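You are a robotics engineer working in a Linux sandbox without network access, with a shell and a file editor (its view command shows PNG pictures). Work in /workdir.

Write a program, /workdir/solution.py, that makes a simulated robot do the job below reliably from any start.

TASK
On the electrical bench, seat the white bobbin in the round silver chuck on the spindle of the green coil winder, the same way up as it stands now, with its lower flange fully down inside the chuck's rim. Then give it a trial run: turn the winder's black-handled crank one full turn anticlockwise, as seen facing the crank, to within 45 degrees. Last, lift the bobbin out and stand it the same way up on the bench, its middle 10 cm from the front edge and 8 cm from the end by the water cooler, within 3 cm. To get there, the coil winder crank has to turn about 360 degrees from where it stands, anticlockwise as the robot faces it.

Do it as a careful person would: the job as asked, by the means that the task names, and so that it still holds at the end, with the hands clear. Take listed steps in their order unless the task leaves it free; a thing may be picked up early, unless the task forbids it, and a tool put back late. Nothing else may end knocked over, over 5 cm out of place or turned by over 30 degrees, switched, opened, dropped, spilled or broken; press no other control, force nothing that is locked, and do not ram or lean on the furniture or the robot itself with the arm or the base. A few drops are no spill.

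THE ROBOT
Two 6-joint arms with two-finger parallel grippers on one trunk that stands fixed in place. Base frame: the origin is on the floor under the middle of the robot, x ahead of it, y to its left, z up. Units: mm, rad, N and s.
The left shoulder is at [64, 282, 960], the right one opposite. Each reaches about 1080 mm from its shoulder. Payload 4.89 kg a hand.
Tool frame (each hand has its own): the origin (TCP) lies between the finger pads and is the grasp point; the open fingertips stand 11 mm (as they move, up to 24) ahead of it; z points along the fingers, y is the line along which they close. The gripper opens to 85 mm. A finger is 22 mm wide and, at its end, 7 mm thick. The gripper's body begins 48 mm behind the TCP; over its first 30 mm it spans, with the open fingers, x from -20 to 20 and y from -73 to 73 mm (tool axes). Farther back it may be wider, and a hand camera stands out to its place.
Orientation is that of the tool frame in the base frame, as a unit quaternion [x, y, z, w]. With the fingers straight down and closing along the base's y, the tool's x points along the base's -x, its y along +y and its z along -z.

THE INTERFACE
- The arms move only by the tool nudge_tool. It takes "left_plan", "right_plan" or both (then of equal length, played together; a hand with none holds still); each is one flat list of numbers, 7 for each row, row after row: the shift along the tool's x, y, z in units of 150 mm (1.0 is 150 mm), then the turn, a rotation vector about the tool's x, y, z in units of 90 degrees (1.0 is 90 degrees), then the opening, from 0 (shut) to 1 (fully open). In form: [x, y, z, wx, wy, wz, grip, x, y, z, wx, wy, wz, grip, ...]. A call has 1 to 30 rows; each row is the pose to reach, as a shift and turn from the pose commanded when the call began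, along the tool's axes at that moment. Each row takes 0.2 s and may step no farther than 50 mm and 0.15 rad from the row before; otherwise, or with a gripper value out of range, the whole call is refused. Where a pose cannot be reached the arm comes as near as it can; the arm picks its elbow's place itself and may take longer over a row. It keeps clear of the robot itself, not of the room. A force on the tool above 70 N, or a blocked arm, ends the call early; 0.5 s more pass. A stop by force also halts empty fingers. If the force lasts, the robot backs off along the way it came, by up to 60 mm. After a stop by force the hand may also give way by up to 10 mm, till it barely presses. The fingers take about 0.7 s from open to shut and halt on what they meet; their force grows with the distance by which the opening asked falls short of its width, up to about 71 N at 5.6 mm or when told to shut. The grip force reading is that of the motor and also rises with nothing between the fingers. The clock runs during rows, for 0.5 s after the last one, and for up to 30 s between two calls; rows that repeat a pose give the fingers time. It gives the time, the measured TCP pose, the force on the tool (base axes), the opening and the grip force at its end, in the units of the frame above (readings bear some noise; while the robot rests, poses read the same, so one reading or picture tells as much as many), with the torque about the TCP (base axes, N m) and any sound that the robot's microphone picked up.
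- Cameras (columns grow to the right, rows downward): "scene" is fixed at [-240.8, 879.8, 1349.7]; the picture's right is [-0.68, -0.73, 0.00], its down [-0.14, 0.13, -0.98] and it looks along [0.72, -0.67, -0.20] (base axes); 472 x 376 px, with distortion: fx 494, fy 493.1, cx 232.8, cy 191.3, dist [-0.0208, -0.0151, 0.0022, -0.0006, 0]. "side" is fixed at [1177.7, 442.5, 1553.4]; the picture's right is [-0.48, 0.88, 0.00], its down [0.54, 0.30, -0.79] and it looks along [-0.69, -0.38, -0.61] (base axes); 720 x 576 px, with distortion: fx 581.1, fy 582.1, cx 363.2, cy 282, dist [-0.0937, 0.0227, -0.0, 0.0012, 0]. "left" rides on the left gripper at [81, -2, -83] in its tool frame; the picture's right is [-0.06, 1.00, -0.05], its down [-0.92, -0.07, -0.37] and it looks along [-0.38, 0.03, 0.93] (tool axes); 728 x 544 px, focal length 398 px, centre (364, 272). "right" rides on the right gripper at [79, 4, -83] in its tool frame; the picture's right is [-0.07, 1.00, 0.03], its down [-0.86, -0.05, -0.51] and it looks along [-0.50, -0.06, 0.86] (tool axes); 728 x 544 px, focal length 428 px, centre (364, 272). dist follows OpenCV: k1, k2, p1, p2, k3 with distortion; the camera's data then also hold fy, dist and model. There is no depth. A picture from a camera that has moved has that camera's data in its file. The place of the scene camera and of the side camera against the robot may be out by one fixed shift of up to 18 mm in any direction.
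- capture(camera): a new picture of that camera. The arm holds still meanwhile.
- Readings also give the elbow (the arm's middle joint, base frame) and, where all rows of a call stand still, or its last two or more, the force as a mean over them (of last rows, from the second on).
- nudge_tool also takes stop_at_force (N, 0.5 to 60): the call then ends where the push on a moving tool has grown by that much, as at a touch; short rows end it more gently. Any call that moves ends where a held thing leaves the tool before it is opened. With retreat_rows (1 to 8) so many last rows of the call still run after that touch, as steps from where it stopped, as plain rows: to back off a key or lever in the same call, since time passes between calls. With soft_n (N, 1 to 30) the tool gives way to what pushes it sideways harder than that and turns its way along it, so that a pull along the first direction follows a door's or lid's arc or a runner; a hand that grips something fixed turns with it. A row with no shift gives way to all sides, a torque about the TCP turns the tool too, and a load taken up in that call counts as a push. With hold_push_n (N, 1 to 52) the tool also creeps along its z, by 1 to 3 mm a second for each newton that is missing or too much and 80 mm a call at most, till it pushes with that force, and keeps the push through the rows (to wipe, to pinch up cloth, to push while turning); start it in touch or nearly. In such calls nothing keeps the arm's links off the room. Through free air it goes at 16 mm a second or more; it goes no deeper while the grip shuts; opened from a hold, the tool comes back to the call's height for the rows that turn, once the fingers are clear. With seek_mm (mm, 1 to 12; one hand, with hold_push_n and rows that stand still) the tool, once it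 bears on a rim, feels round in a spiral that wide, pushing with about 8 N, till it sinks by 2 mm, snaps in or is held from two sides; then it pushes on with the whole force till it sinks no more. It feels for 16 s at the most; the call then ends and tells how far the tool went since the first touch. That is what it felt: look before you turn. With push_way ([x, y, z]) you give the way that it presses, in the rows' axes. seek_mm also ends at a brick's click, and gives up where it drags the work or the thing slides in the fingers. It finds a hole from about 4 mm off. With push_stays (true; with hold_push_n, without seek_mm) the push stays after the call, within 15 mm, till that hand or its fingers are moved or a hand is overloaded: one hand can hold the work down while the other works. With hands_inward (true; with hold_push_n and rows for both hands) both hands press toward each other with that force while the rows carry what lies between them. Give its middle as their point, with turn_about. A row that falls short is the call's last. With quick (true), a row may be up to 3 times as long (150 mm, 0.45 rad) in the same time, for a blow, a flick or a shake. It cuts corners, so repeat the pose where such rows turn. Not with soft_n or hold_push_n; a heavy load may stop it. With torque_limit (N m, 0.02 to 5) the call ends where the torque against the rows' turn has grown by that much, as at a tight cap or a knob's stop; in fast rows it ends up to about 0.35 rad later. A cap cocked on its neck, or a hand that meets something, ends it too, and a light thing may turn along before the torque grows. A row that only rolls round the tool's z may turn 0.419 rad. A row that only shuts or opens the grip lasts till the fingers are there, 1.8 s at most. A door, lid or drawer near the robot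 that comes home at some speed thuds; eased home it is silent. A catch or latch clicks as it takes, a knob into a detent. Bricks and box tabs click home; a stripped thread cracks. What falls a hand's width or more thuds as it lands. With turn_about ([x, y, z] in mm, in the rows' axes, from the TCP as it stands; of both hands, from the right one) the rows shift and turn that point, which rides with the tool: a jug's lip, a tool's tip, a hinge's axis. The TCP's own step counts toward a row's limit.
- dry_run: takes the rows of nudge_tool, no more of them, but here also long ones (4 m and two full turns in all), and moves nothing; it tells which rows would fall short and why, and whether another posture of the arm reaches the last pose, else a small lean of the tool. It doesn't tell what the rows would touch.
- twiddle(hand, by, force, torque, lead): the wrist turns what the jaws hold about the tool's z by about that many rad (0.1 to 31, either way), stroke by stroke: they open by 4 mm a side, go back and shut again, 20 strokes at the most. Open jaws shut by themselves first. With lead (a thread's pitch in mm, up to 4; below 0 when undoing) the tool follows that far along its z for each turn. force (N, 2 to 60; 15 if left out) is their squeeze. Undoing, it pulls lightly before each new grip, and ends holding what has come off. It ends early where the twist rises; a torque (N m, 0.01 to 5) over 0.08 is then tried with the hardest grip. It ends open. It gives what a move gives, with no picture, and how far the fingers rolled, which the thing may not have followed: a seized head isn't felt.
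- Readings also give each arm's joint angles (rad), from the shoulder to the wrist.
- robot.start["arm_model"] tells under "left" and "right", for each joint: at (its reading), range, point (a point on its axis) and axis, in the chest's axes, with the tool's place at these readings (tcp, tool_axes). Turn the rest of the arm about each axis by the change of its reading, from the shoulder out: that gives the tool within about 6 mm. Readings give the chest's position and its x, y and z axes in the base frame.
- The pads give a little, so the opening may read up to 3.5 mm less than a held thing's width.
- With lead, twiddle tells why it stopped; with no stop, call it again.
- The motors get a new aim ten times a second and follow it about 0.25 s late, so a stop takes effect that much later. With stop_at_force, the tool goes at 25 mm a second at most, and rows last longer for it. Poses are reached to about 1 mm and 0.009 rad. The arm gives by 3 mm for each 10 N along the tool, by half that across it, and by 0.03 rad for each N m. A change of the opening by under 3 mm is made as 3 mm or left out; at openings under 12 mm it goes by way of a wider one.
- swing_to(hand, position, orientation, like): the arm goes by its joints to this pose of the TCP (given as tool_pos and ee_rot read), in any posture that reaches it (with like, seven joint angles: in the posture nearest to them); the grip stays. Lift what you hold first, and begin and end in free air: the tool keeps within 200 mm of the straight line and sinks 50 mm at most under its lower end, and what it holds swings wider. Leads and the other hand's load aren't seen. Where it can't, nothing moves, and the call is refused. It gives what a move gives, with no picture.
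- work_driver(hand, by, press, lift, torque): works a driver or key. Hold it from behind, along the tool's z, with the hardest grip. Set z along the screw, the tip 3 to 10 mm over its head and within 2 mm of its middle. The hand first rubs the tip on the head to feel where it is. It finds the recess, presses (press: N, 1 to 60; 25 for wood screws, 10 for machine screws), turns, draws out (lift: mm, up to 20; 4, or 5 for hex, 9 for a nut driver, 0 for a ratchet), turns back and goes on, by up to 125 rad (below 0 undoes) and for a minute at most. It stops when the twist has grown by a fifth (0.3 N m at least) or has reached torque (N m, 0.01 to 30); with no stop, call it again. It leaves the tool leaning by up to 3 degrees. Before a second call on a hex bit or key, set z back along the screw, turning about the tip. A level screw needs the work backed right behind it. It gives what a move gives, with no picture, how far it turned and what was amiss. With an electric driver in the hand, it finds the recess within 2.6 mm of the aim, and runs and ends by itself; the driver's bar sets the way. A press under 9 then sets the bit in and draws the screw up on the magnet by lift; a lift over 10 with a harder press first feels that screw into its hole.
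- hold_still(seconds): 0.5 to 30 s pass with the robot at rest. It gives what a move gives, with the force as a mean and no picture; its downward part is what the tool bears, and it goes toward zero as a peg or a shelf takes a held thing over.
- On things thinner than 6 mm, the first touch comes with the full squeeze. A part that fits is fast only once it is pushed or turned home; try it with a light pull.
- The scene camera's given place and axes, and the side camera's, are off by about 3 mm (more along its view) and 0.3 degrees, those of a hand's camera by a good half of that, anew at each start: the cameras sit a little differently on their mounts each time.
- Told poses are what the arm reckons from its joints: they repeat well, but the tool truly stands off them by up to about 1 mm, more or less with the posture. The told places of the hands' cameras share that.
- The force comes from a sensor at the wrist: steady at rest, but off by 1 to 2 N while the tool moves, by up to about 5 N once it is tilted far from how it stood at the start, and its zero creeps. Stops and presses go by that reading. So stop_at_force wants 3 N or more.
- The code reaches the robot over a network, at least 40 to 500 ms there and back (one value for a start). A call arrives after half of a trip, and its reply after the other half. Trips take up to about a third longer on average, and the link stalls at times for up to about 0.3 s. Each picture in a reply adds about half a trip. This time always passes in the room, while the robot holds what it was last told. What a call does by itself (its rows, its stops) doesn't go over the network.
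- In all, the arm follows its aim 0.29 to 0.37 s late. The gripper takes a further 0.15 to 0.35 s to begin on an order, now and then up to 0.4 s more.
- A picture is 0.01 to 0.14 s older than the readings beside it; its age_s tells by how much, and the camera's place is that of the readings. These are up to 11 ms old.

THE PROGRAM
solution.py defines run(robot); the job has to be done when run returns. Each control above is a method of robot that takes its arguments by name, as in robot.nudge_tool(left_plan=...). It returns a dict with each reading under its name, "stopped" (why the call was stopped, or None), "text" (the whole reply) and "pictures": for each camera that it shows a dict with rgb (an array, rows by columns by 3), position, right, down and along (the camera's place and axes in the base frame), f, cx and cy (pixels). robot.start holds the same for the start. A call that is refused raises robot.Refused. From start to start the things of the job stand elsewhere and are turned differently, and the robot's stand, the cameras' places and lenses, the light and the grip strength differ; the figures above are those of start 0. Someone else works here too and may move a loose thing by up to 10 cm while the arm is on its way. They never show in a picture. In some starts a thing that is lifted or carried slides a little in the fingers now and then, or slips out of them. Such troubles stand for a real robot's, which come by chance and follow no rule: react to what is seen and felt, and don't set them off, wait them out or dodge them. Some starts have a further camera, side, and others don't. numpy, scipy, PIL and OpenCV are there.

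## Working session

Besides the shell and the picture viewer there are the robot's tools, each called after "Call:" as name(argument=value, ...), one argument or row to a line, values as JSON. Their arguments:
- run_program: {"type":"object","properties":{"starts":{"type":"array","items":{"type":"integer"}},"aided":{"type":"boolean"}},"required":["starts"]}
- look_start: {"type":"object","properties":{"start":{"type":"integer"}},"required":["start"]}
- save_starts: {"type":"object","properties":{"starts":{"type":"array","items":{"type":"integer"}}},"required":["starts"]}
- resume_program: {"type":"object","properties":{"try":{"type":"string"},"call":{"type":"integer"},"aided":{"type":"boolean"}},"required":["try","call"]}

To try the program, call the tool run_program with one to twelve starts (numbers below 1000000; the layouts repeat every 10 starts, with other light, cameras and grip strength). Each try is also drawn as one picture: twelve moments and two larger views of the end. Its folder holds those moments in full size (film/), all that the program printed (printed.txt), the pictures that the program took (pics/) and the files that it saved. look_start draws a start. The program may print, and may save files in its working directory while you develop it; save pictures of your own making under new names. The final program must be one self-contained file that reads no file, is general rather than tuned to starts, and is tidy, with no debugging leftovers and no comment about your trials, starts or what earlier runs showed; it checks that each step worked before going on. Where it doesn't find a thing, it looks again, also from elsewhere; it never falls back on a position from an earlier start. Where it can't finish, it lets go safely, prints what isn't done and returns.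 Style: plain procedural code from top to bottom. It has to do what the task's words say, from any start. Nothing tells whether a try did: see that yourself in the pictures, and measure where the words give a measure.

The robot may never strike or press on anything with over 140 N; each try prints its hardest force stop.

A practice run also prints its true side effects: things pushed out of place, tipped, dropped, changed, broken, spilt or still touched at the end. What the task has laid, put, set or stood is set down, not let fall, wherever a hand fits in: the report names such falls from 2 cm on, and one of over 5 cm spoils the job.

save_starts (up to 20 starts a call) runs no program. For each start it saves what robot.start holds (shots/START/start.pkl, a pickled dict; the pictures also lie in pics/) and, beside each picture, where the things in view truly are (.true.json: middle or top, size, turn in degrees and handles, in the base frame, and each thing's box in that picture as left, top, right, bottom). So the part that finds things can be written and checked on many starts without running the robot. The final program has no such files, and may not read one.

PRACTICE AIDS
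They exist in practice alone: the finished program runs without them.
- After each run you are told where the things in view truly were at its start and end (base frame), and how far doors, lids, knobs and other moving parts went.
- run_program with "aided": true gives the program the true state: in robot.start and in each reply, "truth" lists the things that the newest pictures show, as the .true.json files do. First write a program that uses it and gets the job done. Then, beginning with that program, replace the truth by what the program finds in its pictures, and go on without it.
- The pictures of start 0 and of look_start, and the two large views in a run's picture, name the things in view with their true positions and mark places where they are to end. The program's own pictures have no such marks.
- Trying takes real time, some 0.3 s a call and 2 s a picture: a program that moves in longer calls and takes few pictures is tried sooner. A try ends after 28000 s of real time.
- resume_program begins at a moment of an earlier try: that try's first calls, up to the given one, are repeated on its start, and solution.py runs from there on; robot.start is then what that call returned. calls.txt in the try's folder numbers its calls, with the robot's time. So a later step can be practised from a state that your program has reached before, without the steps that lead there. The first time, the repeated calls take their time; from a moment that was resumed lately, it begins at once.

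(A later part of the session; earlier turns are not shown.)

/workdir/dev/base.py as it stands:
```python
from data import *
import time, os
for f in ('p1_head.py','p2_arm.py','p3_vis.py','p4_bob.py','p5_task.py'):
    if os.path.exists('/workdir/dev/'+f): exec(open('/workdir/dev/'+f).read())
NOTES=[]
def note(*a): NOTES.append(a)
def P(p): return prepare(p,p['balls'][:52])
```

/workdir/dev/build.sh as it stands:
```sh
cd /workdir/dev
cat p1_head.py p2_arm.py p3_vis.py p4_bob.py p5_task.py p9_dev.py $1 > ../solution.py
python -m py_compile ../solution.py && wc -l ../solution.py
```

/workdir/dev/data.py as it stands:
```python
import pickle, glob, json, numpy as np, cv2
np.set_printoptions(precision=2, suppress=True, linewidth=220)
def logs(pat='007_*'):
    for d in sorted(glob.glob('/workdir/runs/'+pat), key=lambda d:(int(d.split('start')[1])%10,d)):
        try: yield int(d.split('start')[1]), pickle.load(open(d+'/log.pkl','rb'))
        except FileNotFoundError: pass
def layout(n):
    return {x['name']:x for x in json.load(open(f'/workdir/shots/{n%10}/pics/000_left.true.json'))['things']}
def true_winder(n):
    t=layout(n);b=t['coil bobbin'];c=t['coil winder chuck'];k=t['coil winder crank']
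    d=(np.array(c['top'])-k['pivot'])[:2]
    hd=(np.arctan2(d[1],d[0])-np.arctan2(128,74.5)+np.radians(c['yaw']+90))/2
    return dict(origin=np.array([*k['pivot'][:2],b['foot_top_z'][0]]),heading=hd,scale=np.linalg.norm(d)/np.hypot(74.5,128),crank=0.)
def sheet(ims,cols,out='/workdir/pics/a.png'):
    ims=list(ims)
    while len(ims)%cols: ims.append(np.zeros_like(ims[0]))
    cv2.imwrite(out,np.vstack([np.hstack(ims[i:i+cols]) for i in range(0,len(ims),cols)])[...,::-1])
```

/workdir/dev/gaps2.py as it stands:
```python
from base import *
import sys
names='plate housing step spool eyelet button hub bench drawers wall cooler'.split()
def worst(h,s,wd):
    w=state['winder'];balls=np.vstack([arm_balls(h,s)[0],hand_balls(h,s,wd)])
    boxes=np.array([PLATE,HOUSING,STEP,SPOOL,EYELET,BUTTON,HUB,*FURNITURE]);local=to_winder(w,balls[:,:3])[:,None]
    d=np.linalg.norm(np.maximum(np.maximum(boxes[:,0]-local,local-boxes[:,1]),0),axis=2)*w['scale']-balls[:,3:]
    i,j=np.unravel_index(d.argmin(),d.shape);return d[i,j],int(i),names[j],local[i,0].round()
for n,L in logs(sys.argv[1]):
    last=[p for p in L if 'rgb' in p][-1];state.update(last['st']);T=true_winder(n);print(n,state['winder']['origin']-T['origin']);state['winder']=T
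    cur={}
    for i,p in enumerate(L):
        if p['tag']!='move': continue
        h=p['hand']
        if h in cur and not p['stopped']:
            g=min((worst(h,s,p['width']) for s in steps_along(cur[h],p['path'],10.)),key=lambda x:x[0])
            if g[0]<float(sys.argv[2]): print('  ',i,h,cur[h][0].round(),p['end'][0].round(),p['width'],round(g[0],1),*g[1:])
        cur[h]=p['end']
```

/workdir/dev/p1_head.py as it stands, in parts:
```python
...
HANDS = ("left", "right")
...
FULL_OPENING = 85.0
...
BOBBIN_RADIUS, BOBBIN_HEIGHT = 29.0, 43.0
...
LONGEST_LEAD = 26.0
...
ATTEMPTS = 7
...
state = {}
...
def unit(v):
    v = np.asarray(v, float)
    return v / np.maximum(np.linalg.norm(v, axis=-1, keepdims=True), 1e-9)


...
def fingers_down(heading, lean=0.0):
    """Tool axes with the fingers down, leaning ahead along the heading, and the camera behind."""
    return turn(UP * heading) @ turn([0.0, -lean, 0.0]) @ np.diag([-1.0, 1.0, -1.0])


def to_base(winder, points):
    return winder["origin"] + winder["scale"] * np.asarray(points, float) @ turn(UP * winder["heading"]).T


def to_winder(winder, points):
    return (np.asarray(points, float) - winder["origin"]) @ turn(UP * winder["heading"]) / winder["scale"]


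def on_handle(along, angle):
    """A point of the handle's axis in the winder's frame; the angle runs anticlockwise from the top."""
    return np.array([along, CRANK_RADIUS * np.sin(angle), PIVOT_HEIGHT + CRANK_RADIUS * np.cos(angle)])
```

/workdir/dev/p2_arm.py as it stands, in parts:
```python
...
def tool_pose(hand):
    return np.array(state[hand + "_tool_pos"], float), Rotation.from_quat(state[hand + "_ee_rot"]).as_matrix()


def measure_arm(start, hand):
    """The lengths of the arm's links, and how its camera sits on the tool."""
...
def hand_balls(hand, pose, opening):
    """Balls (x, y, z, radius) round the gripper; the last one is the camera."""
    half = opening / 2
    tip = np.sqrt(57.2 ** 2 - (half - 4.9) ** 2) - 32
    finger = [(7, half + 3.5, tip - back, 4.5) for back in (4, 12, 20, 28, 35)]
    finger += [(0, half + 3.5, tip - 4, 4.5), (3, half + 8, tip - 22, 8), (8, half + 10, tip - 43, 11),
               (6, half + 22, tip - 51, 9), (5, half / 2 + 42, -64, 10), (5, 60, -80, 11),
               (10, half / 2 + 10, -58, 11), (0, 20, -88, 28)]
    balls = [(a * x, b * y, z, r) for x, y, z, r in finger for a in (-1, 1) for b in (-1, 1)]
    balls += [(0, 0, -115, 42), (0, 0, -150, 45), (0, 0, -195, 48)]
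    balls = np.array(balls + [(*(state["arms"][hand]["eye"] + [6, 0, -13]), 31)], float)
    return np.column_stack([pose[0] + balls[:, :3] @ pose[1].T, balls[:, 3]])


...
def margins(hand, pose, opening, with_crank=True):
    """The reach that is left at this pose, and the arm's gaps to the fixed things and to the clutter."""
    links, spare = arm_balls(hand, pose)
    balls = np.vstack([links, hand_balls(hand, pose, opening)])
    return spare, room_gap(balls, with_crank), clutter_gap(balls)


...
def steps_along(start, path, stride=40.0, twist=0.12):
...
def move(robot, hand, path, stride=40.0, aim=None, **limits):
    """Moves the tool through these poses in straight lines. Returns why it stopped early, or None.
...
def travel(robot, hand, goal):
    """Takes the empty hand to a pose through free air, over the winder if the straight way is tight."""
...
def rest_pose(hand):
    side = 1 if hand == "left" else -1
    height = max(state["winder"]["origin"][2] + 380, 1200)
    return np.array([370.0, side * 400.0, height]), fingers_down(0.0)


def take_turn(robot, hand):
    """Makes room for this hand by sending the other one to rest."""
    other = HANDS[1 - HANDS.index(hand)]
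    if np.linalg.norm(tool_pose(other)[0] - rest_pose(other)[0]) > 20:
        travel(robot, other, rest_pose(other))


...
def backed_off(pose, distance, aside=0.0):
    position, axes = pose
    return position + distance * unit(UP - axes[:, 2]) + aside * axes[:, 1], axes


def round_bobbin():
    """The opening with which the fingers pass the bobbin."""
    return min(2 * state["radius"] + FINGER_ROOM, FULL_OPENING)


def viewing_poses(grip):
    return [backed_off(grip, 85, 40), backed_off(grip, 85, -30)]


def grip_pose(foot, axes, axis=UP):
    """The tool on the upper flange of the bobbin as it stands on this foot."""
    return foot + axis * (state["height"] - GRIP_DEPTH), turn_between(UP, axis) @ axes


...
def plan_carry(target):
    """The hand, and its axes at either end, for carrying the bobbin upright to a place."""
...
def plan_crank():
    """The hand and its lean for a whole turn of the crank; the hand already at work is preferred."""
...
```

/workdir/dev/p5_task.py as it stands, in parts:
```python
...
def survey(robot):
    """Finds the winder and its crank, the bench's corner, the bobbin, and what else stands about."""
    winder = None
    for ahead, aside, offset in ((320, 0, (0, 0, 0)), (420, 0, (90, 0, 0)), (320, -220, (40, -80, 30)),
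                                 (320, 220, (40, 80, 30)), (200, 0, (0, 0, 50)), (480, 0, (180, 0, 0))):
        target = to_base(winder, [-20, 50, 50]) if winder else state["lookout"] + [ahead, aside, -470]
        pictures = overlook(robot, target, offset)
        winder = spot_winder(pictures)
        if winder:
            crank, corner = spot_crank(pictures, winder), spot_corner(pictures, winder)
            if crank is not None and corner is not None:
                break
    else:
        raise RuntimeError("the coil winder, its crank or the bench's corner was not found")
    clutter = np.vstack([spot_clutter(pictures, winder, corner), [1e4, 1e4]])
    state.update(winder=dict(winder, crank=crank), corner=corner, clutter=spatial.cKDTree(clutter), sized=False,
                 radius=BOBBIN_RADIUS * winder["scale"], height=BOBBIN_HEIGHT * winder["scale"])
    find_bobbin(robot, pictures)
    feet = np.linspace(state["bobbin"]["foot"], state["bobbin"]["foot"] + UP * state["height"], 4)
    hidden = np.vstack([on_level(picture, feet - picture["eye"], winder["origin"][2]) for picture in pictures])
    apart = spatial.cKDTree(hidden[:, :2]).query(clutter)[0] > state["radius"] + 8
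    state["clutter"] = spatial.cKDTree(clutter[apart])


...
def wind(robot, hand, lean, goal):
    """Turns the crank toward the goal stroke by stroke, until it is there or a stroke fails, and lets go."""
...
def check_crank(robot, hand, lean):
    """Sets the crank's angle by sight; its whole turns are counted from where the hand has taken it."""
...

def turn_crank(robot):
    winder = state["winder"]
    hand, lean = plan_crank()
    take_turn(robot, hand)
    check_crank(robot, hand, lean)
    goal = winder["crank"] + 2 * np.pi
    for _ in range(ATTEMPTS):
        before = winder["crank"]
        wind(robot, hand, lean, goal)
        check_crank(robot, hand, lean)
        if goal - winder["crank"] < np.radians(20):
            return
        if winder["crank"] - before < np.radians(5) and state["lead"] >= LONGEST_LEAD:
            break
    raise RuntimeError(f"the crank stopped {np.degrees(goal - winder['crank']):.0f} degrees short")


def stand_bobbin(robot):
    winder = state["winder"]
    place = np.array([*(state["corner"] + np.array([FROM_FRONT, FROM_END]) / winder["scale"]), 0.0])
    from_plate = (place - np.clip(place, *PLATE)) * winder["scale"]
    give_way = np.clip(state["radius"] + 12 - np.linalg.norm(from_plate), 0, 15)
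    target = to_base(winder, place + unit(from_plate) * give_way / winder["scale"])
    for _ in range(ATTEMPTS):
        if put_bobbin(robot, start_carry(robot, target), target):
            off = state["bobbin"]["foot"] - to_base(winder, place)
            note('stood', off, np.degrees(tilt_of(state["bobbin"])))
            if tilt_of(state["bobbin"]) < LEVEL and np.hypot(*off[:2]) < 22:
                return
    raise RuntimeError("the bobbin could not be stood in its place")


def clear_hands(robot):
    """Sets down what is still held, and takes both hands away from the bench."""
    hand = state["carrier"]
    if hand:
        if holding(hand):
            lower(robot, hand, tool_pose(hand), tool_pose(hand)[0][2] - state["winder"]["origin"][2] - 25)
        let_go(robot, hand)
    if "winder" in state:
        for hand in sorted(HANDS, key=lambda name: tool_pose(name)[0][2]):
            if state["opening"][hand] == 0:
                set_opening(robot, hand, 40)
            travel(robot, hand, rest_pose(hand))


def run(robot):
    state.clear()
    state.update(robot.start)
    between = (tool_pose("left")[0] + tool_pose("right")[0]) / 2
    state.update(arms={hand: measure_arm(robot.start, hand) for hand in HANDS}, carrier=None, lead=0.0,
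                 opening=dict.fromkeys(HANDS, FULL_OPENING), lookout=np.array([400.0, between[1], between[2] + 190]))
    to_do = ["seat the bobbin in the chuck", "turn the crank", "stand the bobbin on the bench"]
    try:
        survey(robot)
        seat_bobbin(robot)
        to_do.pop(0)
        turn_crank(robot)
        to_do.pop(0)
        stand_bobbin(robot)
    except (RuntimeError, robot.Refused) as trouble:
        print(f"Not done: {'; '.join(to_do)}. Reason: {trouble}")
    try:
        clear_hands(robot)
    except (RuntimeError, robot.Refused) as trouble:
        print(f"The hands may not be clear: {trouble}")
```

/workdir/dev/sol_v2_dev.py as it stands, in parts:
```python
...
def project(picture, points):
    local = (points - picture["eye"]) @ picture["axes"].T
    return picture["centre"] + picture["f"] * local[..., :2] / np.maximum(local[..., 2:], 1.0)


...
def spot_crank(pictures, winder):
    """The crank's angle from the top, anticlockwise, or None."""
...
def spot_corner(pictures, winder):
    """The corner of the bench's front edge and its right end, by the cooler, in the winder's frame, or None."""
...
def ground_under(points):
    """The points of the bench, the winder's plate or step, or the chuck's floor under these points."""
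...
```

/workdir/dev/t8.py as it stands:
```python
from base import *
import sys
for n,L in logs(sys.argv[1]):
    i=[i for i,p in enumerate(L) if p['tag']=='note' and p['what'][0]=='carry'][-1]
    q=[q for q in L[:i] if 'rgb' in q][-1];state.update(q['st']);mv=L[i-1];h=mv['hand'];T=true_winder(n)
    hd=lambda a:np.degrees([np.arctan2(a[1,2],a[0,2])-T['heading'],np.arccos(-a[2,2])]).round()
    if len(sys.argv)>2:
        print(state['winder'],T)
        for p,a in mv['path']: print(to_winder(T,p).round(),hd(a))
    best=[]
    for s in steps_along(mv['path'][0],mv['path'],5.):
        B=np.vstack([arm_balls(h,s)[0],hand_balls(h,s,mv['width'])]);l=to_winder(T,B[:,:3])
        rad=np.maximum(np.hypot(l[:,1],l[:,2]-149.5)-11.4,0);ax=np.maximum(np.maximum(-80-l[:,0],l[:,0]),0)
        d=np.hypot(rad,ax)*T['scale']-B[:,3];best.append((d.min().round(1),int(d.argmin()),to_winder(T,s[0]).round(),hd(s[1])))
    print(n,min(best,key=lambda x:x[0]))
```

View /workdir/runs/018_start158/film.png

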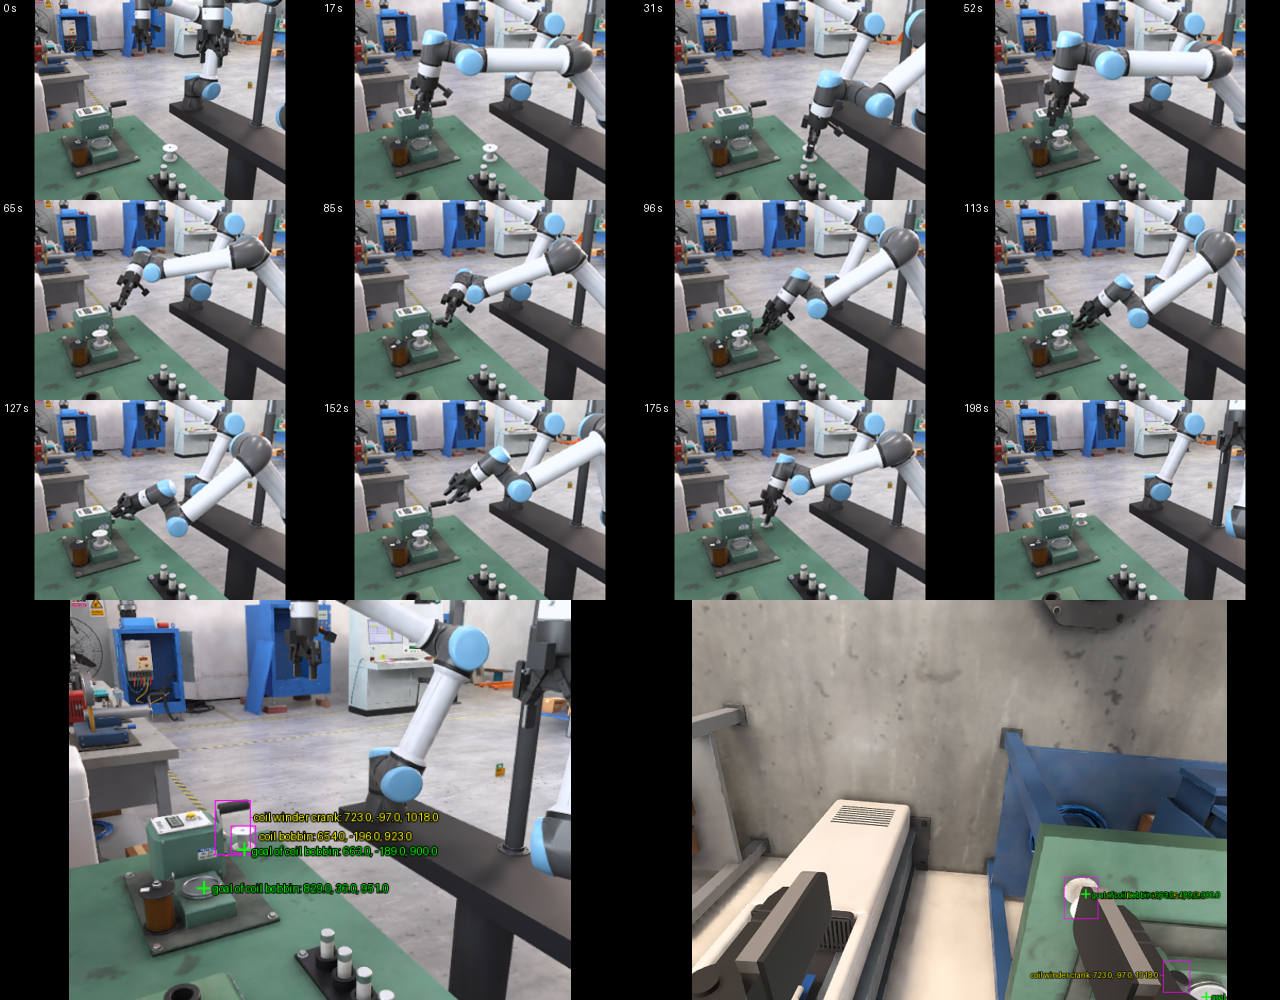

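```bash
cd /workdir/dev; cat > v3.py <<'E'
from base import *
ims=[]
for pat in ('018_start158','018_start152','018_start153'):
  for n,L in logs(pat):
    for i in (2,3,47 if n!=152 else 77):
        p=L[i];q=P(p);state.update([x for x in L if 'rgb' in x][-1]['st']);w=state['winder']
        X=to_base(w,on_handle(-50,0));c=project(q,X);k=400/(150*q['f']/np.linalg.norm(X-q['eye']))
        M=np.array([[k,0,200-k*c[0]],[0,k,200-k*c[1]]])
        im=cv2.warpAffine(np.ascontiguousarray(p['rgb']),M,(400,400),flags=cv2.INTER_CUBIC)
        for al,col in((-14,(0,0,255)),(-80,(255,0,0)),(-96,(255,255,0))):
            for t in np.linspace(0,6.28,20):
                x=project(q,to_base(w,on_handle(al,0)+11.4*np.array([0,np.cos(t),np.sin(t)])));cv2.circle(im,tuple(np.round(M@[*x,1]).astype(int)),1,col,-1)
        ims.append(im)
sheet(ims,3)
E
python v3.py
```

```text
(no output)
```

View /workdir/pics/a.png

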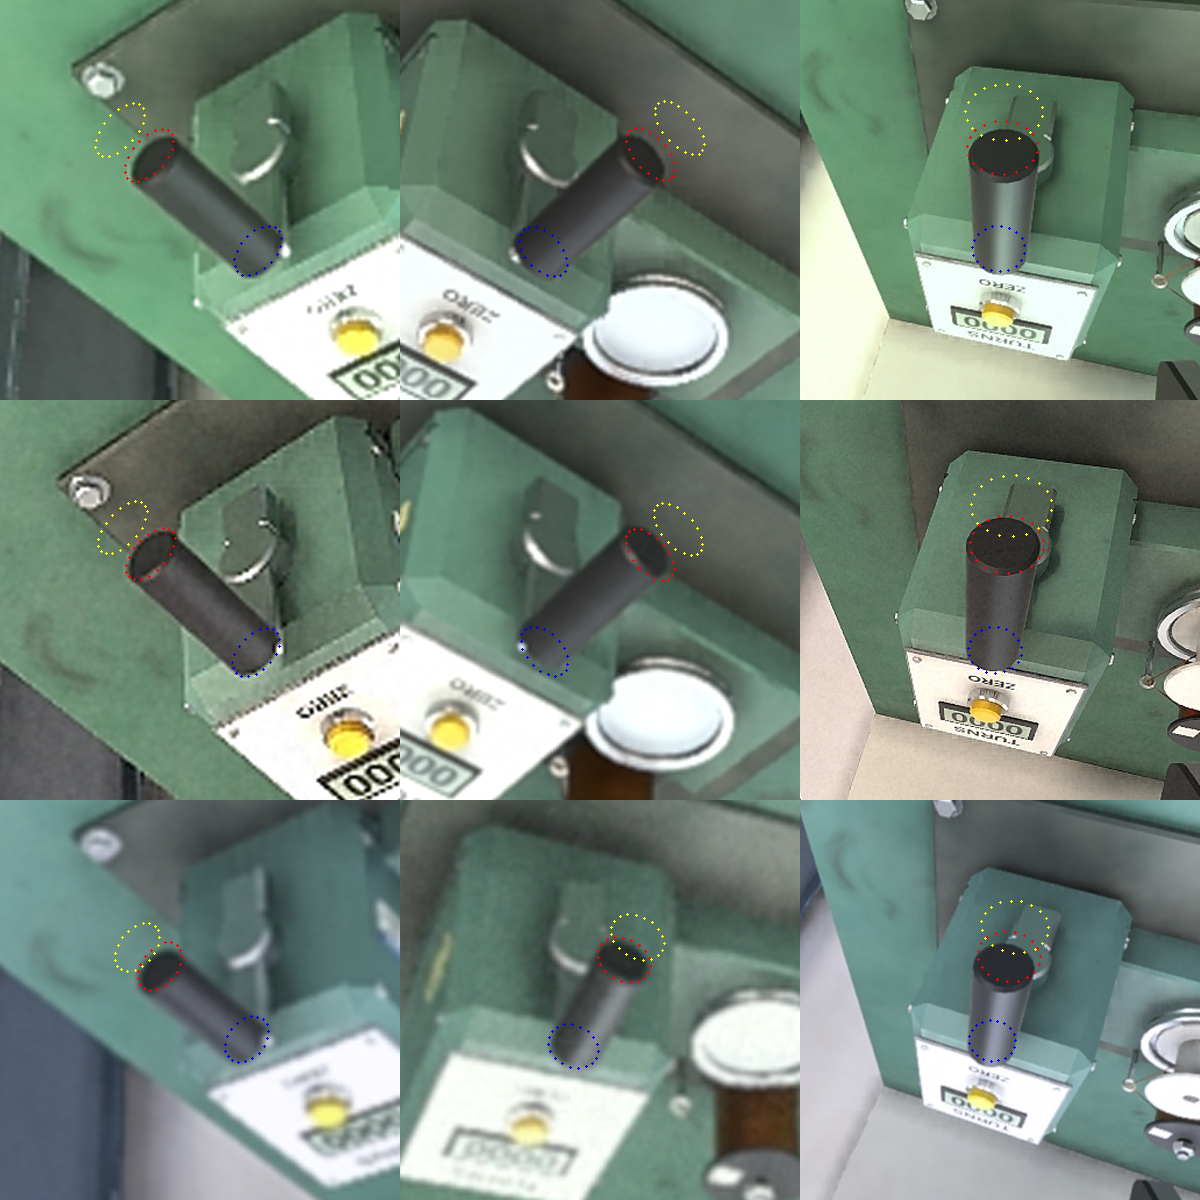

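```bash
cd /workdir/dev; sed -n '28,36p' ../runs/018_start158/calls.txt | cut -c1-120; cat > x2.py <<'E'

def run(robot):
    state.clear(); state.update(robot.start)
    np.set_printoptions(precision=1, suppress=True)
    T = {'origin': np.array([751., -87., 901.]), 'heading': -0.0365, 'scale': 0.985, 'crank': 0.0}
    state.update(arms={hand: measure_arm(robot.start, hand) for hand in HANDS}, opening=dict.fromkeys(HANDS, FULL_OPENING), winder=T, clutter=spatial.cKDTree([[1e4, 1e4]]))
    h = 'left'; take_turn(robot, h)
    def probe(name, start, hd, lean, opening):
        a = fingers_down(T['heading'] + np.radians(hd), np.radians(lean)); state['opening'][h] = opening
        travel(robot, h, (to_base(T, start), a))
        s = move(robot, h, [(to_base(T, np.add(start, [55, 0, 0])), a)], 1.5, stop_at_force=4)
        p = tool_pose(h)
        print(name, bool(s), to_winder(T, p[0]), state[h + '_ft_force'], 'model gap %.1f' % margins(h, p, state[h + '_gripper_width'])[1])
        move(robot, h, [(to_base(T, start), a)], 15)
    probe('finger side', [-125, 0, 149.5], 0, 0, 0)
    probe('body 22', [-125, 0, 59], 0, 22, 55)
    probe('body 22 off', [-125, 25, 59], -10, 22, 55)
    probe('body 22 off', [-125, -25, 59], -10, 22, 55)
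    probe('body 0', [-150, 0, 59], 0, 0, 55)
    probe('body 0', [-150, 0, 40], 0, 0, 55)
    probe('body 0', [-150, 0, 80], 0, 0, 55)
E
sh build.sh x2.py
```

```text
28 51.6 s nudge_tool
29 51.9 s capture
30 53.7 s nudge_tool
31 54.0 s capture
32 57.3 s nudge_tool
33 57.6 s capture
34 61.7 s nudge_tool
35 65.0 s nudge_tool
36 67.5 s nudge_tool
1142 ../solution.py
```

Call:
run_program(
  starts=[158],
  aided=true,
)

```text
start 158: the program ran to its end; ended at 70 s after 23 calls; force stops 0; side effects: the hand isn't clear of winder crank; picture: runs/019_start158/film.png
truly, at the start (base frame, mm): coil bobbin middle [613.0, 185.0, 923.0], turned -139.0 degrees; coil winder chuck top [829.0, 36.0, 951.0], turned -92.0 degrees; coil winder crank middle [723.0, -86.0, 1020.0], turned to -0.0 degrees (shut 0.0, open 360.0); coil winder zero button middle [803.0, -89.0, 1049.0], slid to -0.0 (shut 0.0, open 4.0); cartridge fuse middle [712.0, 306.0, 939.0], turned -92.0 degrees; cartridge fuse middle [714.0, 361.0, 939.0], turned -92.0 degrees
truly, at the end (base frame, mm): coil bobbin middle [613.0, 185.0, 923.0], turned -139.0 degrees; coil winder chuck top [829.0, 36.0, 951.0], turned -92.0 degrees; coil winder crank middle [723.0, -86.0, 1020.0], turned to 0.5 degrees (shut 0.0, open 360.0); coil winder zero button middle [803.0, -89.0, 1049.0], slid to -0.0 (shut 0.0, open 4.0); coil winder spindle middle [829.0, 36.0, 949.0], turned to 2.2 degrees (shut 0.0, open 360.0); coil winder supply spool middle [914.0, 65.0, 948.0], turned to 0.0 degrees (shut 0.0, open 360.0); cartridge fuse middle [712.0, 306.0, 939.0], turned -92.0 degrees
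truly, parts that move: coil winder crank turns from 0 (shut) to 360 (open) degrees: -0 at the start, -0 to 0.6 on the way, 0.5 at the end; coil winder zero button slides from 0 (shut) to 4 (open) mm: -0 at the start, -0 to -0 on the way, -0 at the end; coil winder spindle turns from 0 (shut) to 360 (open) degrees: -0 at the start, -0.1 to 2.2 on the way, 2.2 at the end; coil winder supply spool turns from 0 (shut) to 360 (open) degrees: 0 at the start, 0 to 0 on the way, 0 at the end
finger side True [-91.9   0.4 149.2] [-1.2, 0.1, 0.6] model gap -4.0
body 22 True [-98.3  -0.2  58.9] [-1.5, 0.2, -1.8] model gap 19.8
body 22 off True [-95.4  23.9  58.9] [-1.0, -0.2, -1.6] model gap 19.2
body 22 off True [-88.2 -25.7  58.7] [0.6, -0.4, -1.9] model gap 9.4
body 0 True [-134.3   -0.    58.5] [-1.8, 0.3, 0.3] model gap 13.2
body 0 True [-133.2   -0.2   39.9] [-1.5, -0.4, 0.2] model gap 11.5
body 0 True [-100.3   -0.    80. ] [-1.1, -0.1, -0.1] model gap -4.8
```

```bash
cd /workdir/dev; python - <<'E'
import cv2,glob,numpy as np
fs=sorted(glob.glob('../runs/019_start158/film/*.png'));print(fs,cv2.imread(fs[0]).shape)
ims=[cv2.imread(f) for f in (fs[2],fs[4],fs[8],fs[10])]
h,w=ims[0].shape[:2]
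ims=[cv2.resize(i[int(h*.28):int(h*.72),int(w*.18):int(w*.5)],(400,480),interpolation=cv2.INTER_CUBIC) for i in ims]
cv2.imwrite('../pics/a.png',np.hstack(ims))
E
python - <<'E'
s=open('/workdir/dev/x2.py').read()
s=s[:s.index("    probe('finger side'")]+'''    for hd in (-100, -75, -50, -25, 25, 50, 75, 100):
        probe('body hd %d' % hd, [-150, 0, 42], hd, 0, 55)
    for z in (66, 70, 74):
        probe('body z', [-145, 0, z], 0, 0, 55)
        probe('body z 40', [-145, 0, z], 40, 0, 0)
'''
open('/workdir/dev/x2.py','w').write(s)
E
sh build.sh x2.py
```

```text
['../runs/019_start158/film/00_0s.png', '../runs/019_start158/film/01_6s.png', '../runs/019_start158/film/02_11s.png', '../runs/019_start158/film/03_11s.png', '../runs/019_start158/film/04_20s.png', '../runs/019_start158/film/05_29s.png', '../runs/019_start158/film/06_39s.png', '../runs/019_start158/film/07_46s.png', '../runs/019_start158/film/08_55s.png', '../runs/019_start158/film/09_55s.png', '../runs/019_start158/film/10_64s.png', '../runs/019_start158/film/11_70s.png'] (400, 640, 3)
1140 ../solution.py
```

View /workdir/pics/a.png

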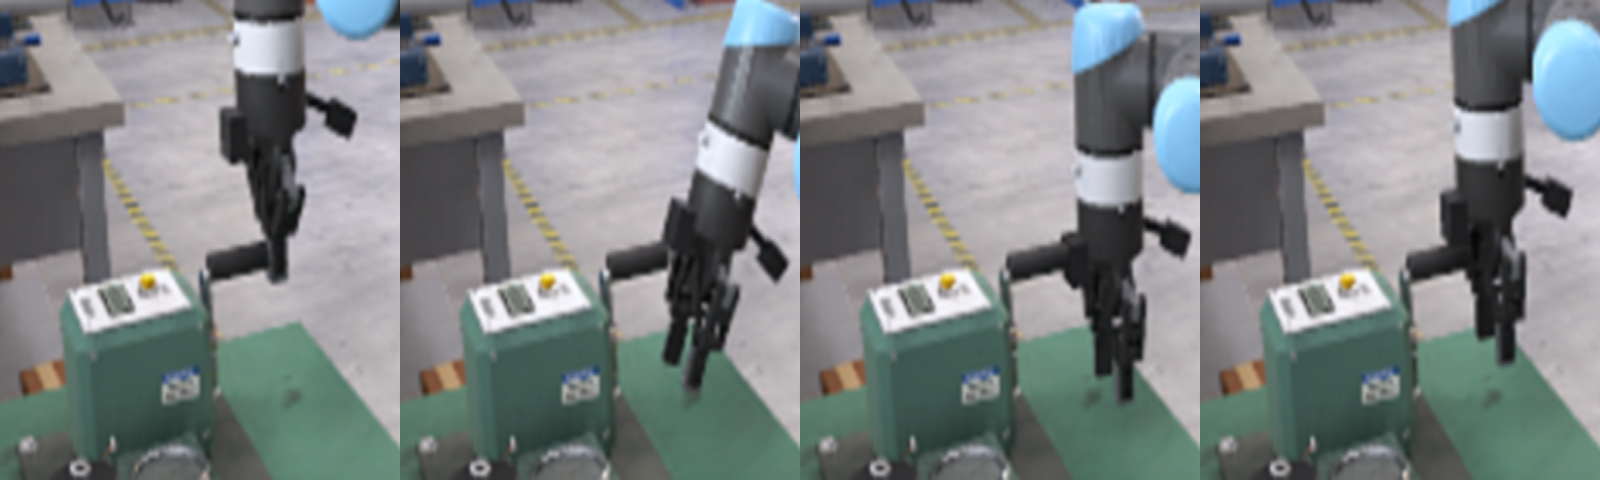

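Call:
run_program(
  starts=[158],
  aided=true,
)

```text
start 158: the program crashed; ended at 69 s after 20 calls; force stops 1, the hardest at 70 N; side effects: the hand isn't clear of winder crank; picture: runs/020_start158/film.png
truly, at the start (base frame, mm): coil bobbin middle [613.0, 185.0, 923.0], turned -139.0 degrees; coil winder chuck top [829.0, 36.0, 951.0], turned -92.0 degrees; coil winder crank middle [723.0, -86.0, 1020.0], turned to -0.0 degrees (shut 0.0, open 360.0); coil winder zero button middle [803.0, -89.0, 1049.0], slid to -0.0 (shut 0.0, open 4.0); cartridge fuse middle [712.0, 306.0, 939.0], turned -92.0 degrees; cartridge fuse middle [714.0, 361.0, 939.0], turned -92.0 degrees
truly, at the end (base frame, mm): coil bobbin middle [613.0, 185.0, 923.0], turned -139.0 degrees; coil winder chuck top [829.0, 36.0, 951.0], turned -92.0 degrees; coil winder crank middle [723.0, -87.0, 1020.0], turned to -0.2 degrees (shut 0.0, open 360.0); coil winder zero button middle [803.0, -89.0, 1049.0], slid to -0.0 (shut 0.0, open 4.0); coil winder spindle middle [829.0, 36.0, 949.0], turned to -1.0 degrees (shut 0.0, open 360.0); coil winder supply spool middle [914.0, 65.0, 948.0], turned to 0.0 degrees (shut 0.0, open 360.0); cartridge fuse middle [712.0, 306.0, 939.0], turned -92.0 degrees
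truly, parts that move: coil winder crank turns from 0 (shut) to 360 (open) degrees: -0 at the start, -0.2 to -0 on the way, -0.2 at the end; coil winder zero button slides from 0 (shut) to 4 (open) mm: -0 at the start, -0 to -0 on the way, -0 at the end; coil winder spindle turns from 0 (shut) to 360 (open) degrees: -0 at the start, -1 to -0 on the way, -1 at the end; coil winder supply spool turns from 0 (shut) to 360 (open) degrees: 0 at the start, 0 to 0 on the way, 0 at the end
body hd -100 True [-119.2   -0.1   42.1] [-0.5, 0.0, 0.1] model gap -7.9
body hd -75 True [-118.9   -0.3   41.9] [-1.4, 0.7, 0.1] model gap -7.7
body hd -50 True [-117.8    0.1   42.1] [-1.0, 0.1, -0.1] model gap -4.9
body hd -25 True [-136.3   -0.5   41. ] [-1.5, 0.1, -0.1] model gap 13.2
body hd 25 True [-135.    -0.4   41.4] [-2.2, 0.2, -0.5] model gap 13.1
body hd 50 True [-118.6    0.    41.6] [-1.3, -0.6, 0.1] model gap -4.6
Traceback (most recent call last):
  File "solution.py", line 1137, in run
    probe('body hd %d' % hd, [-150, 0, 42], hd, 0, 55)
    ~~~~~^^^^^^^^^^^^^^^^^^^^^^^^^^^^^^^^^^^^^^^^^^^^^
  File "solution.py", line 1131, in probe
    travel(robot, h, (to_base(T, start), a))
    ~~~~~~^^^^^^^^^^^^^^^^^^^^^^^^^^^^^^^^^^
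  File "solution.py", line 246, in travel
    raise RuntimeError(f"the {hand} hand did not get where it was sent ({stopped or 'out of reach'})")
RuntimeError: the left hand did not get where it was sent (stopped in row 19 (left hand): the force on the tool passed its limit at 70 N (the readings are from after the stop); the commanded pose is now the measured one)
```

```bash
cd /workdir/dev; python - <<'E'
a=open('p2_arm.py').read()
if '(-44, y, z, 14)' not in a:
    a=a.replace('''    balls += [(0, 0, -115, 42),''','''    balls += [(-44, y, z, 14) for y in (-8, 8) for z in (-93, -110, -128)]
    balls += [(0, 0, -115, 42),''')
open('p2_arm.py','w').write(a)
E
sh build.sh; python t8.py '018*'; python gaps.py '018*'; python t7.py '018*'
```

```text
1122 ../solution.py
130 (np.float64(-1.2), 63, array([-100.,   -5.,   60.]), array([-9., 22.]))
150 (np.float64(4.5), 63, array([-105.,  -13.,   60.]), array([-8., 22.]))
151 (np.float64(5.8), 63, array([-101.,   -8.,   63.]), array([-1., 22.]))
152 (np.float64(-2.1), 63, array([-98.,  -7.,  63.]), array([-12.,  22.]))
143 (np.float64(19.3), 63, array([-103.,   -6.,   65.]), array([-9., 30.]))
153 (np.float64(14.6), 63, array([-100.,   -9.,   62.]), array([-10.,  30.]))
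154 (np.float64(-0.7), 63, array([-115.,   -8.,   59.]), array([-5., 14.]))
155 (np.float64(11.4), 63, array([-98., -12.,  62.]), array([-10.,  30.]))
156 (np.float64(7.1), 63, array([-104.,   -8.,   64.]), array([-4., 22.]))
157 (np.float64(2.7), 63, array([-111.,   -8.,   66.]), array([-4., 14.]))
158 (np.float64(-4.2), 63, array([-97.,  -8.,  59.]), array([-10.,  22.]))
159 (np.float64(12.6), 63, array([-100.,  -13.,   60.]), array([-9., 30.]))
130 spare 32@58 room -1@101 crankroom 9 clutter 18@25 mutual 165 ['l40']
150 spare 31@16 room 4@101 crankroom 8 clutter 23@25 mutual 172 ['l39']
151 spare 51@39 room -4@8 crankroom 3 clutter 63@16 mutual 212 ['l30']
152 spare 34@88 room -3@131 crankroom 7 clutter 74@16 mutual 141 ['l39']
143 spare 13@76 room 8@111 crankroom 5 clutter 82@75 mutual 205 ['l45']
153 spare 13@76 room 5@111 crankroom 2 clutter 81@75 mutual 214 ['l45']
154 spare 32@58 room -1@101 crankroom 1 clutter 52@16 mutual 165 ['l40']
155 spare 27@76 room 11@101 crankroom 10 clutter 17@25 mutual 27 ['l45']
156 spare 33@76 room 7@101 crankroom 6 clutter 66@75 mutual 125 ['l40']
157 spare 34@76 room 2@101 crankroom 5 clutter 29@25 mutual 183 ['l40']
158 spare 26@13 room -4@101 crankroom 5 clutter 38@16 mutual 105 ['l39']
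159 spare 14@76 room 12@101 crankroom 5 clutter 80@55 mutual 51 ['l45']
130 left [-48.  14.] [-48.  14.] min [123.  15.  38.] at [ 58. 243.  65.] 15 (8, 'step') 13 rows zmax 79 xmin 53 0.4s
130 left [-36.  22.] [ 0. 22.] min [161.  14. 116.] at [-115.    3.   59.] 19 (9, 'step') 33 rows zmax 79 xmin -115 0.5s
150 left [-48.   6.] [-48.   6.] min [89. 17. 49.] at [ 57. 244.  66.] 17 (8, 'step') 13 rows zmax 79 xmin 52 0.5s
150 left [-36.  22.] [-0. 22.] min [161.  14. 130.] at [-115.    4.   60.] 18 (9, 'step') 33 rows zmax 79 xmin -115 0.5s
151 left [-0. 14.] [-36.  14.] min [95. 20. 88.] at [ 75. 127. 121.] 20 (40, 'housing') 13 rows zmax 82 xmin -84 0.3s
151 left [-36.  22.] [12. 22.] min [123.  15. 134.] at [-115.   -3.   64.] 18 (9, 'step') 33 rows zmax 82 xmin -115 0.5s
152 left [-12.  14.] [-48.  14.] min [85. 23. 98.] at [-21. 168.  68.] 23 (9, 'step') 12 rows zmax 80 xmin -73 0.4s
152 left [-48.  22.] [-48.  22.] min [116.  31. 135.] at [ 75. 127. 119.] 31 (9, 'spool') 2 rows zmax 80 xmin 74 0.3s
152 left [-48.  22.] [ 0. 22.] min [118.  13. 126.] at [-115.   -2.   62.] 19 (9, 'step') 32 rows zmax 80 xmin -115 0.4s
143 left [-36.  22.] [-36.  22.] min [ 58.  13. 107.] at [-21. 129.  68.] 13 (9, 'step') 18 rows zmax 83 xmin -158 0.4s
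143 left [-36.  30.] [ 0. 30.] min [ 71.  15. 113.] at [-100.    2.   62.] 16 (9, 'step') 29 rows zmax 83 xmin -100 0.3s
153 left [-36.  30.] [-36.  30.] min [ 81.  13. 110.] at [-21. 127.  68.] 13 (9, 'step') 18 rows zmax 83 xmin -157 0.5s
153 left [-36.  30.] [ 0. 30.] min [ 68.  15. 115.] at [-100.   -3.   62.] 16 (9, 'step') 30 rows zmax 83 xmin -100 0.3s
154 left [-36.   6.] [-48.   6.] min [95. 14. 69.] at [-20. 128.  68.] 14 (9, 'step') 22 rows zmax 82 xmin -100 0.4s
154 left [-48.  14.] [12. 14.] min [130.  12. 120.] at [-130.    2.   62.] 17 (9, 'step') 32 rows zmax 82 xmin -130 0.4s
155 left [-60.  22.] [-48.  22.] min [76. 13. 39.] at [-20. 128.  66.] 13 (9, 'step') 24 rows zmax 80 xmin -100 0.4s
155 left [-36.  30.] [ 0. 30.] min [ 87.  13. 105.] at [-100.   -1.   60.] 19 (9, 'step') 30 rows zmax 80 xmin -100 0.4s
156 left [-48.  14.] [-48.  14.] min [ 88.  12. 108.] at [-20. 128.  69.] 12 (9, 'step') 18 rows zmax 82 xmin -131 0.3s
156 left [-36.  30.] [ 0. 30.] min [121.  14. 111.] at [-100.   -3.   63.] 16 (9, 'step') 31 rows zmax 82 xmin -100 0.4s
157 left [-72.   6.] [-48.   6.] min [121.  12.  50.] at [-20. 129.  69.] 12 (9, 'step') 25 rows zmax 82 xmin -100 0.4s
157 left [-48.  14.] [12. 14.] min [151.  13. 119.] at [-130.    8.   63.] 17 (9, 'step') 32 rows zmax 82 xmin -130 0.4s
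158 left [-36.  14.] [-36.  14.] min [74. 17. 60.] at [-18. 128.  67.] 17 (9, 'step') 24 rows zmax 80 xmin -150 0.4s
158 left [-36.  22.] [ 0. 22.] min [105.  14. 130.] at [-115.   -1.   61.] 20 (9, 'step') 32 rows zmax 80 xmin -115 0.4s
159 left [-36.  22.] [-36.  22.] min [ 55.  16. 113.] at [-19. 128.  67.] 16 (9, 'step') 21 rows zmax 80 xmin -163 0.4s
159 left [-36.  30.] [ 0. 30.] min [ 66.  12. 110.] at [-98. -31.  61.] 18 (9, 'step') 29 rows zmax 80 xmin -115 0.4s
```

```bash
cd /workdir/dev; python gaps2.py '018*' 13 | grep -v "plate\|bench" | cut -c1-170
```

```text
130 [-2.84 -0.48  0.2 ]
150 [-0.51 -0.18 -1.25]
151 [ 0.15  0.51 -1.39]
   8 right [ 491. -136. 1274.] [ 370. -400. 1199.] 85.2 -3.9 0 cooler [ 118. -463.  709.]
   38 left [763. -46. 891.] [762. -37. 961.] 68.7 11.4 40 housing [ 36.  79. 142.]
   119 right [ 370. -400. 1199.] [ 369. -400. 1201.] 85.2 -3.9 0 cooler [ 118. -463.  709.]
152 [-2.43  1.91 -0.19]
143 [-3.37  1.89  2.45]
153 [-0.27 -0.32 -1.14]
   29 left [748. 112. 819.] [951. 100. 890.] 49.6 10.2 9 step [ 14. 137.  51.]
154 [-0.54  2.07 -2.54]
   29 left [682. 185. 843.] [828. 101. 913.] 50.4 12.9 9 step [ 10. 145.  46.]
155 [-3.84  0.17  2.13]
156 [-3.08  0.62  1.41]
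157 [ 2.35 -0.2   2.72]
   29 left [722. 264. 865.] [808. 141. 937.] 50.8 11.1 9 step [ 14. 138.  53.]
158 [-0.14 -1.75 -3.6 ]
159 [-0.35 -0.01 -0.84]
```

```bash
cd /workdir/dev; sed -i 's/np.array(\[370.0, side \* 400.0, height\])/np.array([320.0, side * 400.0, height])/' p2_arm.py; cat > t9.py <<'E'
from base import *
import base
for n,L in logs('018*'):
  out=[]
  for d,a,b in ((85,40,-30),(85,33,-33),(100,33,-33)):
    base.viewing_poses=vp=lambda grip:[backed_off(grip,d,a),backed_off(grip,d,b)]
    o=[]
    for i,p in enumerate(L):
        if p['tag']=='note' and p['what'][0]=='carry':
            q=[q for q in L[:i] if 'rgb' in q][-1];state.update(q['st']);mv=L[i-1];h=mv['hand']
            pos,now=tool_pose(h);bb=state['bobbin'];state['in_hand']=(now.T@(bb['foot']-pos),now.T@bb['axis'])
            P_,A=mv['path'][-1];t=ground_under(P_+A@state['in_hand'][0])
            plan=plan_carry(t)
            for g in (grip_pose(bb['foot'],plan[1]),grip_pose(t,plan[2])):
                o.append(round(min(margins(plan[0],s,round_bobbin())[1] for s in steps_along(backed_off(g,30),[backed_off(g,70),*vp(g),backed_off(g,35)],10))))
    out.append(o)
  print(n,out)
E
python t9.py
```

```text
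130 [[53, 27, 21, 24], [53, 25, 20, 27], [53, 29, 24, 30]]
150 [[54, 25, 24, 26], [54, 23, 22, 29], [47, 22, 28, 23]]
151 [[54, 14, 18, 20], [54, 20, 17, 22], [54, 23, 20, 21]]
152 [[55, 26, 32, 27, 28, 21], [55, 25, 31, 26, 27, 24], [55, 20, 33, 29, 30, 26]]
143 [[49, 16, 17, 10], [49, 14, 16, 12], [49, 18, 19, 10]]
153 [[48, 16, 18, 10], [48, 15, 17, 12], [48, 18, 20, 11]]
154 [[49, 19, 23, 17], [49, 18, 22, 17], [49, 21, 25, 19]]
155 [[57, 28, 23, 28], [57, 27, 21, 31], [57, 22, 25, 17]]
156 [[52, 22, 20, 14], [52, 21, 18, 16], [52, 24, 22, 14]]
157 [[50, 20, 23, 19], [50, 19, 22, 19], [50, 22, 25, 21]]
158 [[61, 19, 23, 23], [61, 17, 22, 25], [61, 21, 28, 20]]
159 [[56, 19, 22, 25], [56, 17, 20, 27], [56, 21, 26, 17]]
```

```bash
cd /workdir/dev; python - <<'E'
a=open('p2_arm.py').read()
a=a.replace('[backed_off(grip, 85, 40), backed_off(grip, 85, -30)]','[backed_off(grip, 85, 35), backed_off(grip, 85, -32)]')
open('p2_arm.py','w').write(a)
s=open('p5_task.py').read()
old=s[s.index('def turn_crank('):s.index('def stand_bobbin(')]
s=s.replace(old,'''def turn_crank(robot):
    """Looks at the crank and winds it on, until it stands one turn from where it was found."""
    winder, goal = state["winder"], state["crank_goal"]
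    hand, lean = plan_crank()
    take_turn(robot, hand)
    for _ in range(ATTEMPTS):
        check_crank(robot, hand, lean)
        if abs(goal - winder["crank"]) < np.radians(25):
            return
        wind(robot, hand, lean, goal)
    raise RuntimeError(f"the crank stands {np.degrees(goal - winder['crank']):.0f} degrees short of one turn")


''')
s=s.replace('''    state.update(winder=dict(winder, crank=crank), corner=corner, clutter=spatial.cKDTree(clutter), sized=False,
                 radius=BOBBIN_RADIUS * winder["scale"], height=BOBBIN_HEIGHT * winder["scale"])
''','''    state.update(winder=dict(winder, crank=crank), crank_goal=crank + 2 * np.pi, corner=corner,
                 clutter=spatial.cKDTree(clutter), sized=False,
                 radius=BOBBIN_RADIUS * winder["scale"], height=BOBBIN_HEIGHT * winder["scale"])
''')
old=s[s.index('    to_do = ['):s.index('    try:\n        clear_hands')]
s=s.replace(old,'''    to_do = [(survey, "find the winder and the bobbin"), (seat_bobbin, "seat the bobbin in the chuck"),
             (turn_crank, "turn the crank"), (stand_bobbin, "stand the bobbin on the bench"),
             (turn_crank, "see that the crank has stayed at one turn")]
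    try:
        while to_do:
            to_do[0][0](robot)
            to_do.pop(0)
    except (RuntimeError, robot.Refused) as trouble:
        print(f"Not done: {'; '.join(words for _, words in to_do)}. Reason: {trouble}")
''')
open('p5_task.py','w').write(s)
E
python - <<'E'
from base import *
import numpy as np
v=[]
for pat in ('012*','013*','015*','018*'):
  for n,L in logs(pat):
    c=[p['what'][2][0] for p in L if p['tag']=='note' and p['what'][0]=='crank'];v.append(c[:2])
v=np.array(v);print(v.mean(0),v.std(0),np.abs(v).max(0))
E
```

```text
[-0.17 -1.07] [0.86 1.53] [2.39 5.74]
```

```bash
cd /workdir/dev; python - <<'E'
s=open('p5_task.py').read()
old=s[s.index('def turn_crank('):s.index('def stand_bobbin(')]
s=s.replace(old,'''def turn_crank(robot):
    """Looks at the crank and winds it on, until it stands one turn from where it stood at first."""
    winder, before = state["winder"], -np.inf
    hand, lean = plan_crank()
    take_turn(robot, hand)
    for _ in range(ATTEMPTS):
        check_crank(robot, hand, lean)
        goal = state.setdefault("crank_goal", winder["crank"] + 2 * np.pi)
        if abs(goal - winder["crank"]) < np.radians(25):
            return
        if winder["crank"] - before < np.radians(5) and state["lead"] >= LONGEST_LEAD:
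            break
        before = winder["crank"]
        wind(robot, hand, lean, goal)
    raise RuntimeError(f"the crank stands {np.degrees(abs(goal - winder['crank'])):.0f} degrees off one turn")


''')
s=s.replace('''    state.update(winder=dict(winder, crank=crank), crank_goal=crank + 2 * np.pi, corner=corner,
                 clutter=spatial.cKDTree(clutter), sized=False,
''','''    state.update(winder=dict(winder, crank=crank), corner=corner, clutter=spatial.cKDTree(clutter), sized=False,
''')
open('p5_task.py','w').write(s)
E
cat > f1.py <<'E'

# faults: survey retries, stale bobbin places, strokes given up early
COUNT = {}
def nth(k):
    COUNT[k] = COUNT.get(k, 0) + 1; return COUNT[k]
_sw = spot_winder
def spot_winder(p):
    w = _sw(p); k = nth('w'); print('survey', k, w is not None and (spot_crank(p, w) is not None, spot_corner(p, w) is not None), end='; ')
    if w is not None and 'W' not in COUNT: COUNT['W'] = 1
    return None
_survey = survey
def survey(robot):
    global spot_winder
    try: _survey(robot)
    except RuntimeError as e: print(e)
    spot_winder = _sw
    _survey(robot)
    w = state['winder']; b = to_winder(w, state['bobbin']['foot'])
    way = unit(np.array([-110, 150, 0]) - b)
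    if np.linalg.norm(np.array([-110, 150, 0]) - b) < 70: way = np.array([0, -1., 0])
    state['bobbin'] = dict(state['bobbin'], foot=ground_under(to_base(w, b + 95 * way)))
_pc = push_crank
def push_crank(robot, hand, lean, stroke):
    k = nth('p'); a = np.degrees(state['winder']['crank'])
    if k % 2 == 1 and k < 11:
        _pc(robot, hand, lean, (state['winder']['crank'] + np.radians(30), *stroke[1:])); print('gave up at %.0f' % np.degrees(state['winder']['crank']), end='; '); return False
    print('go on at %.0f' % a)
    return _pc(robot, hand, lean, stroke)
E
sh build.sh f1.py
```

```text
1149 ../solution.py
```

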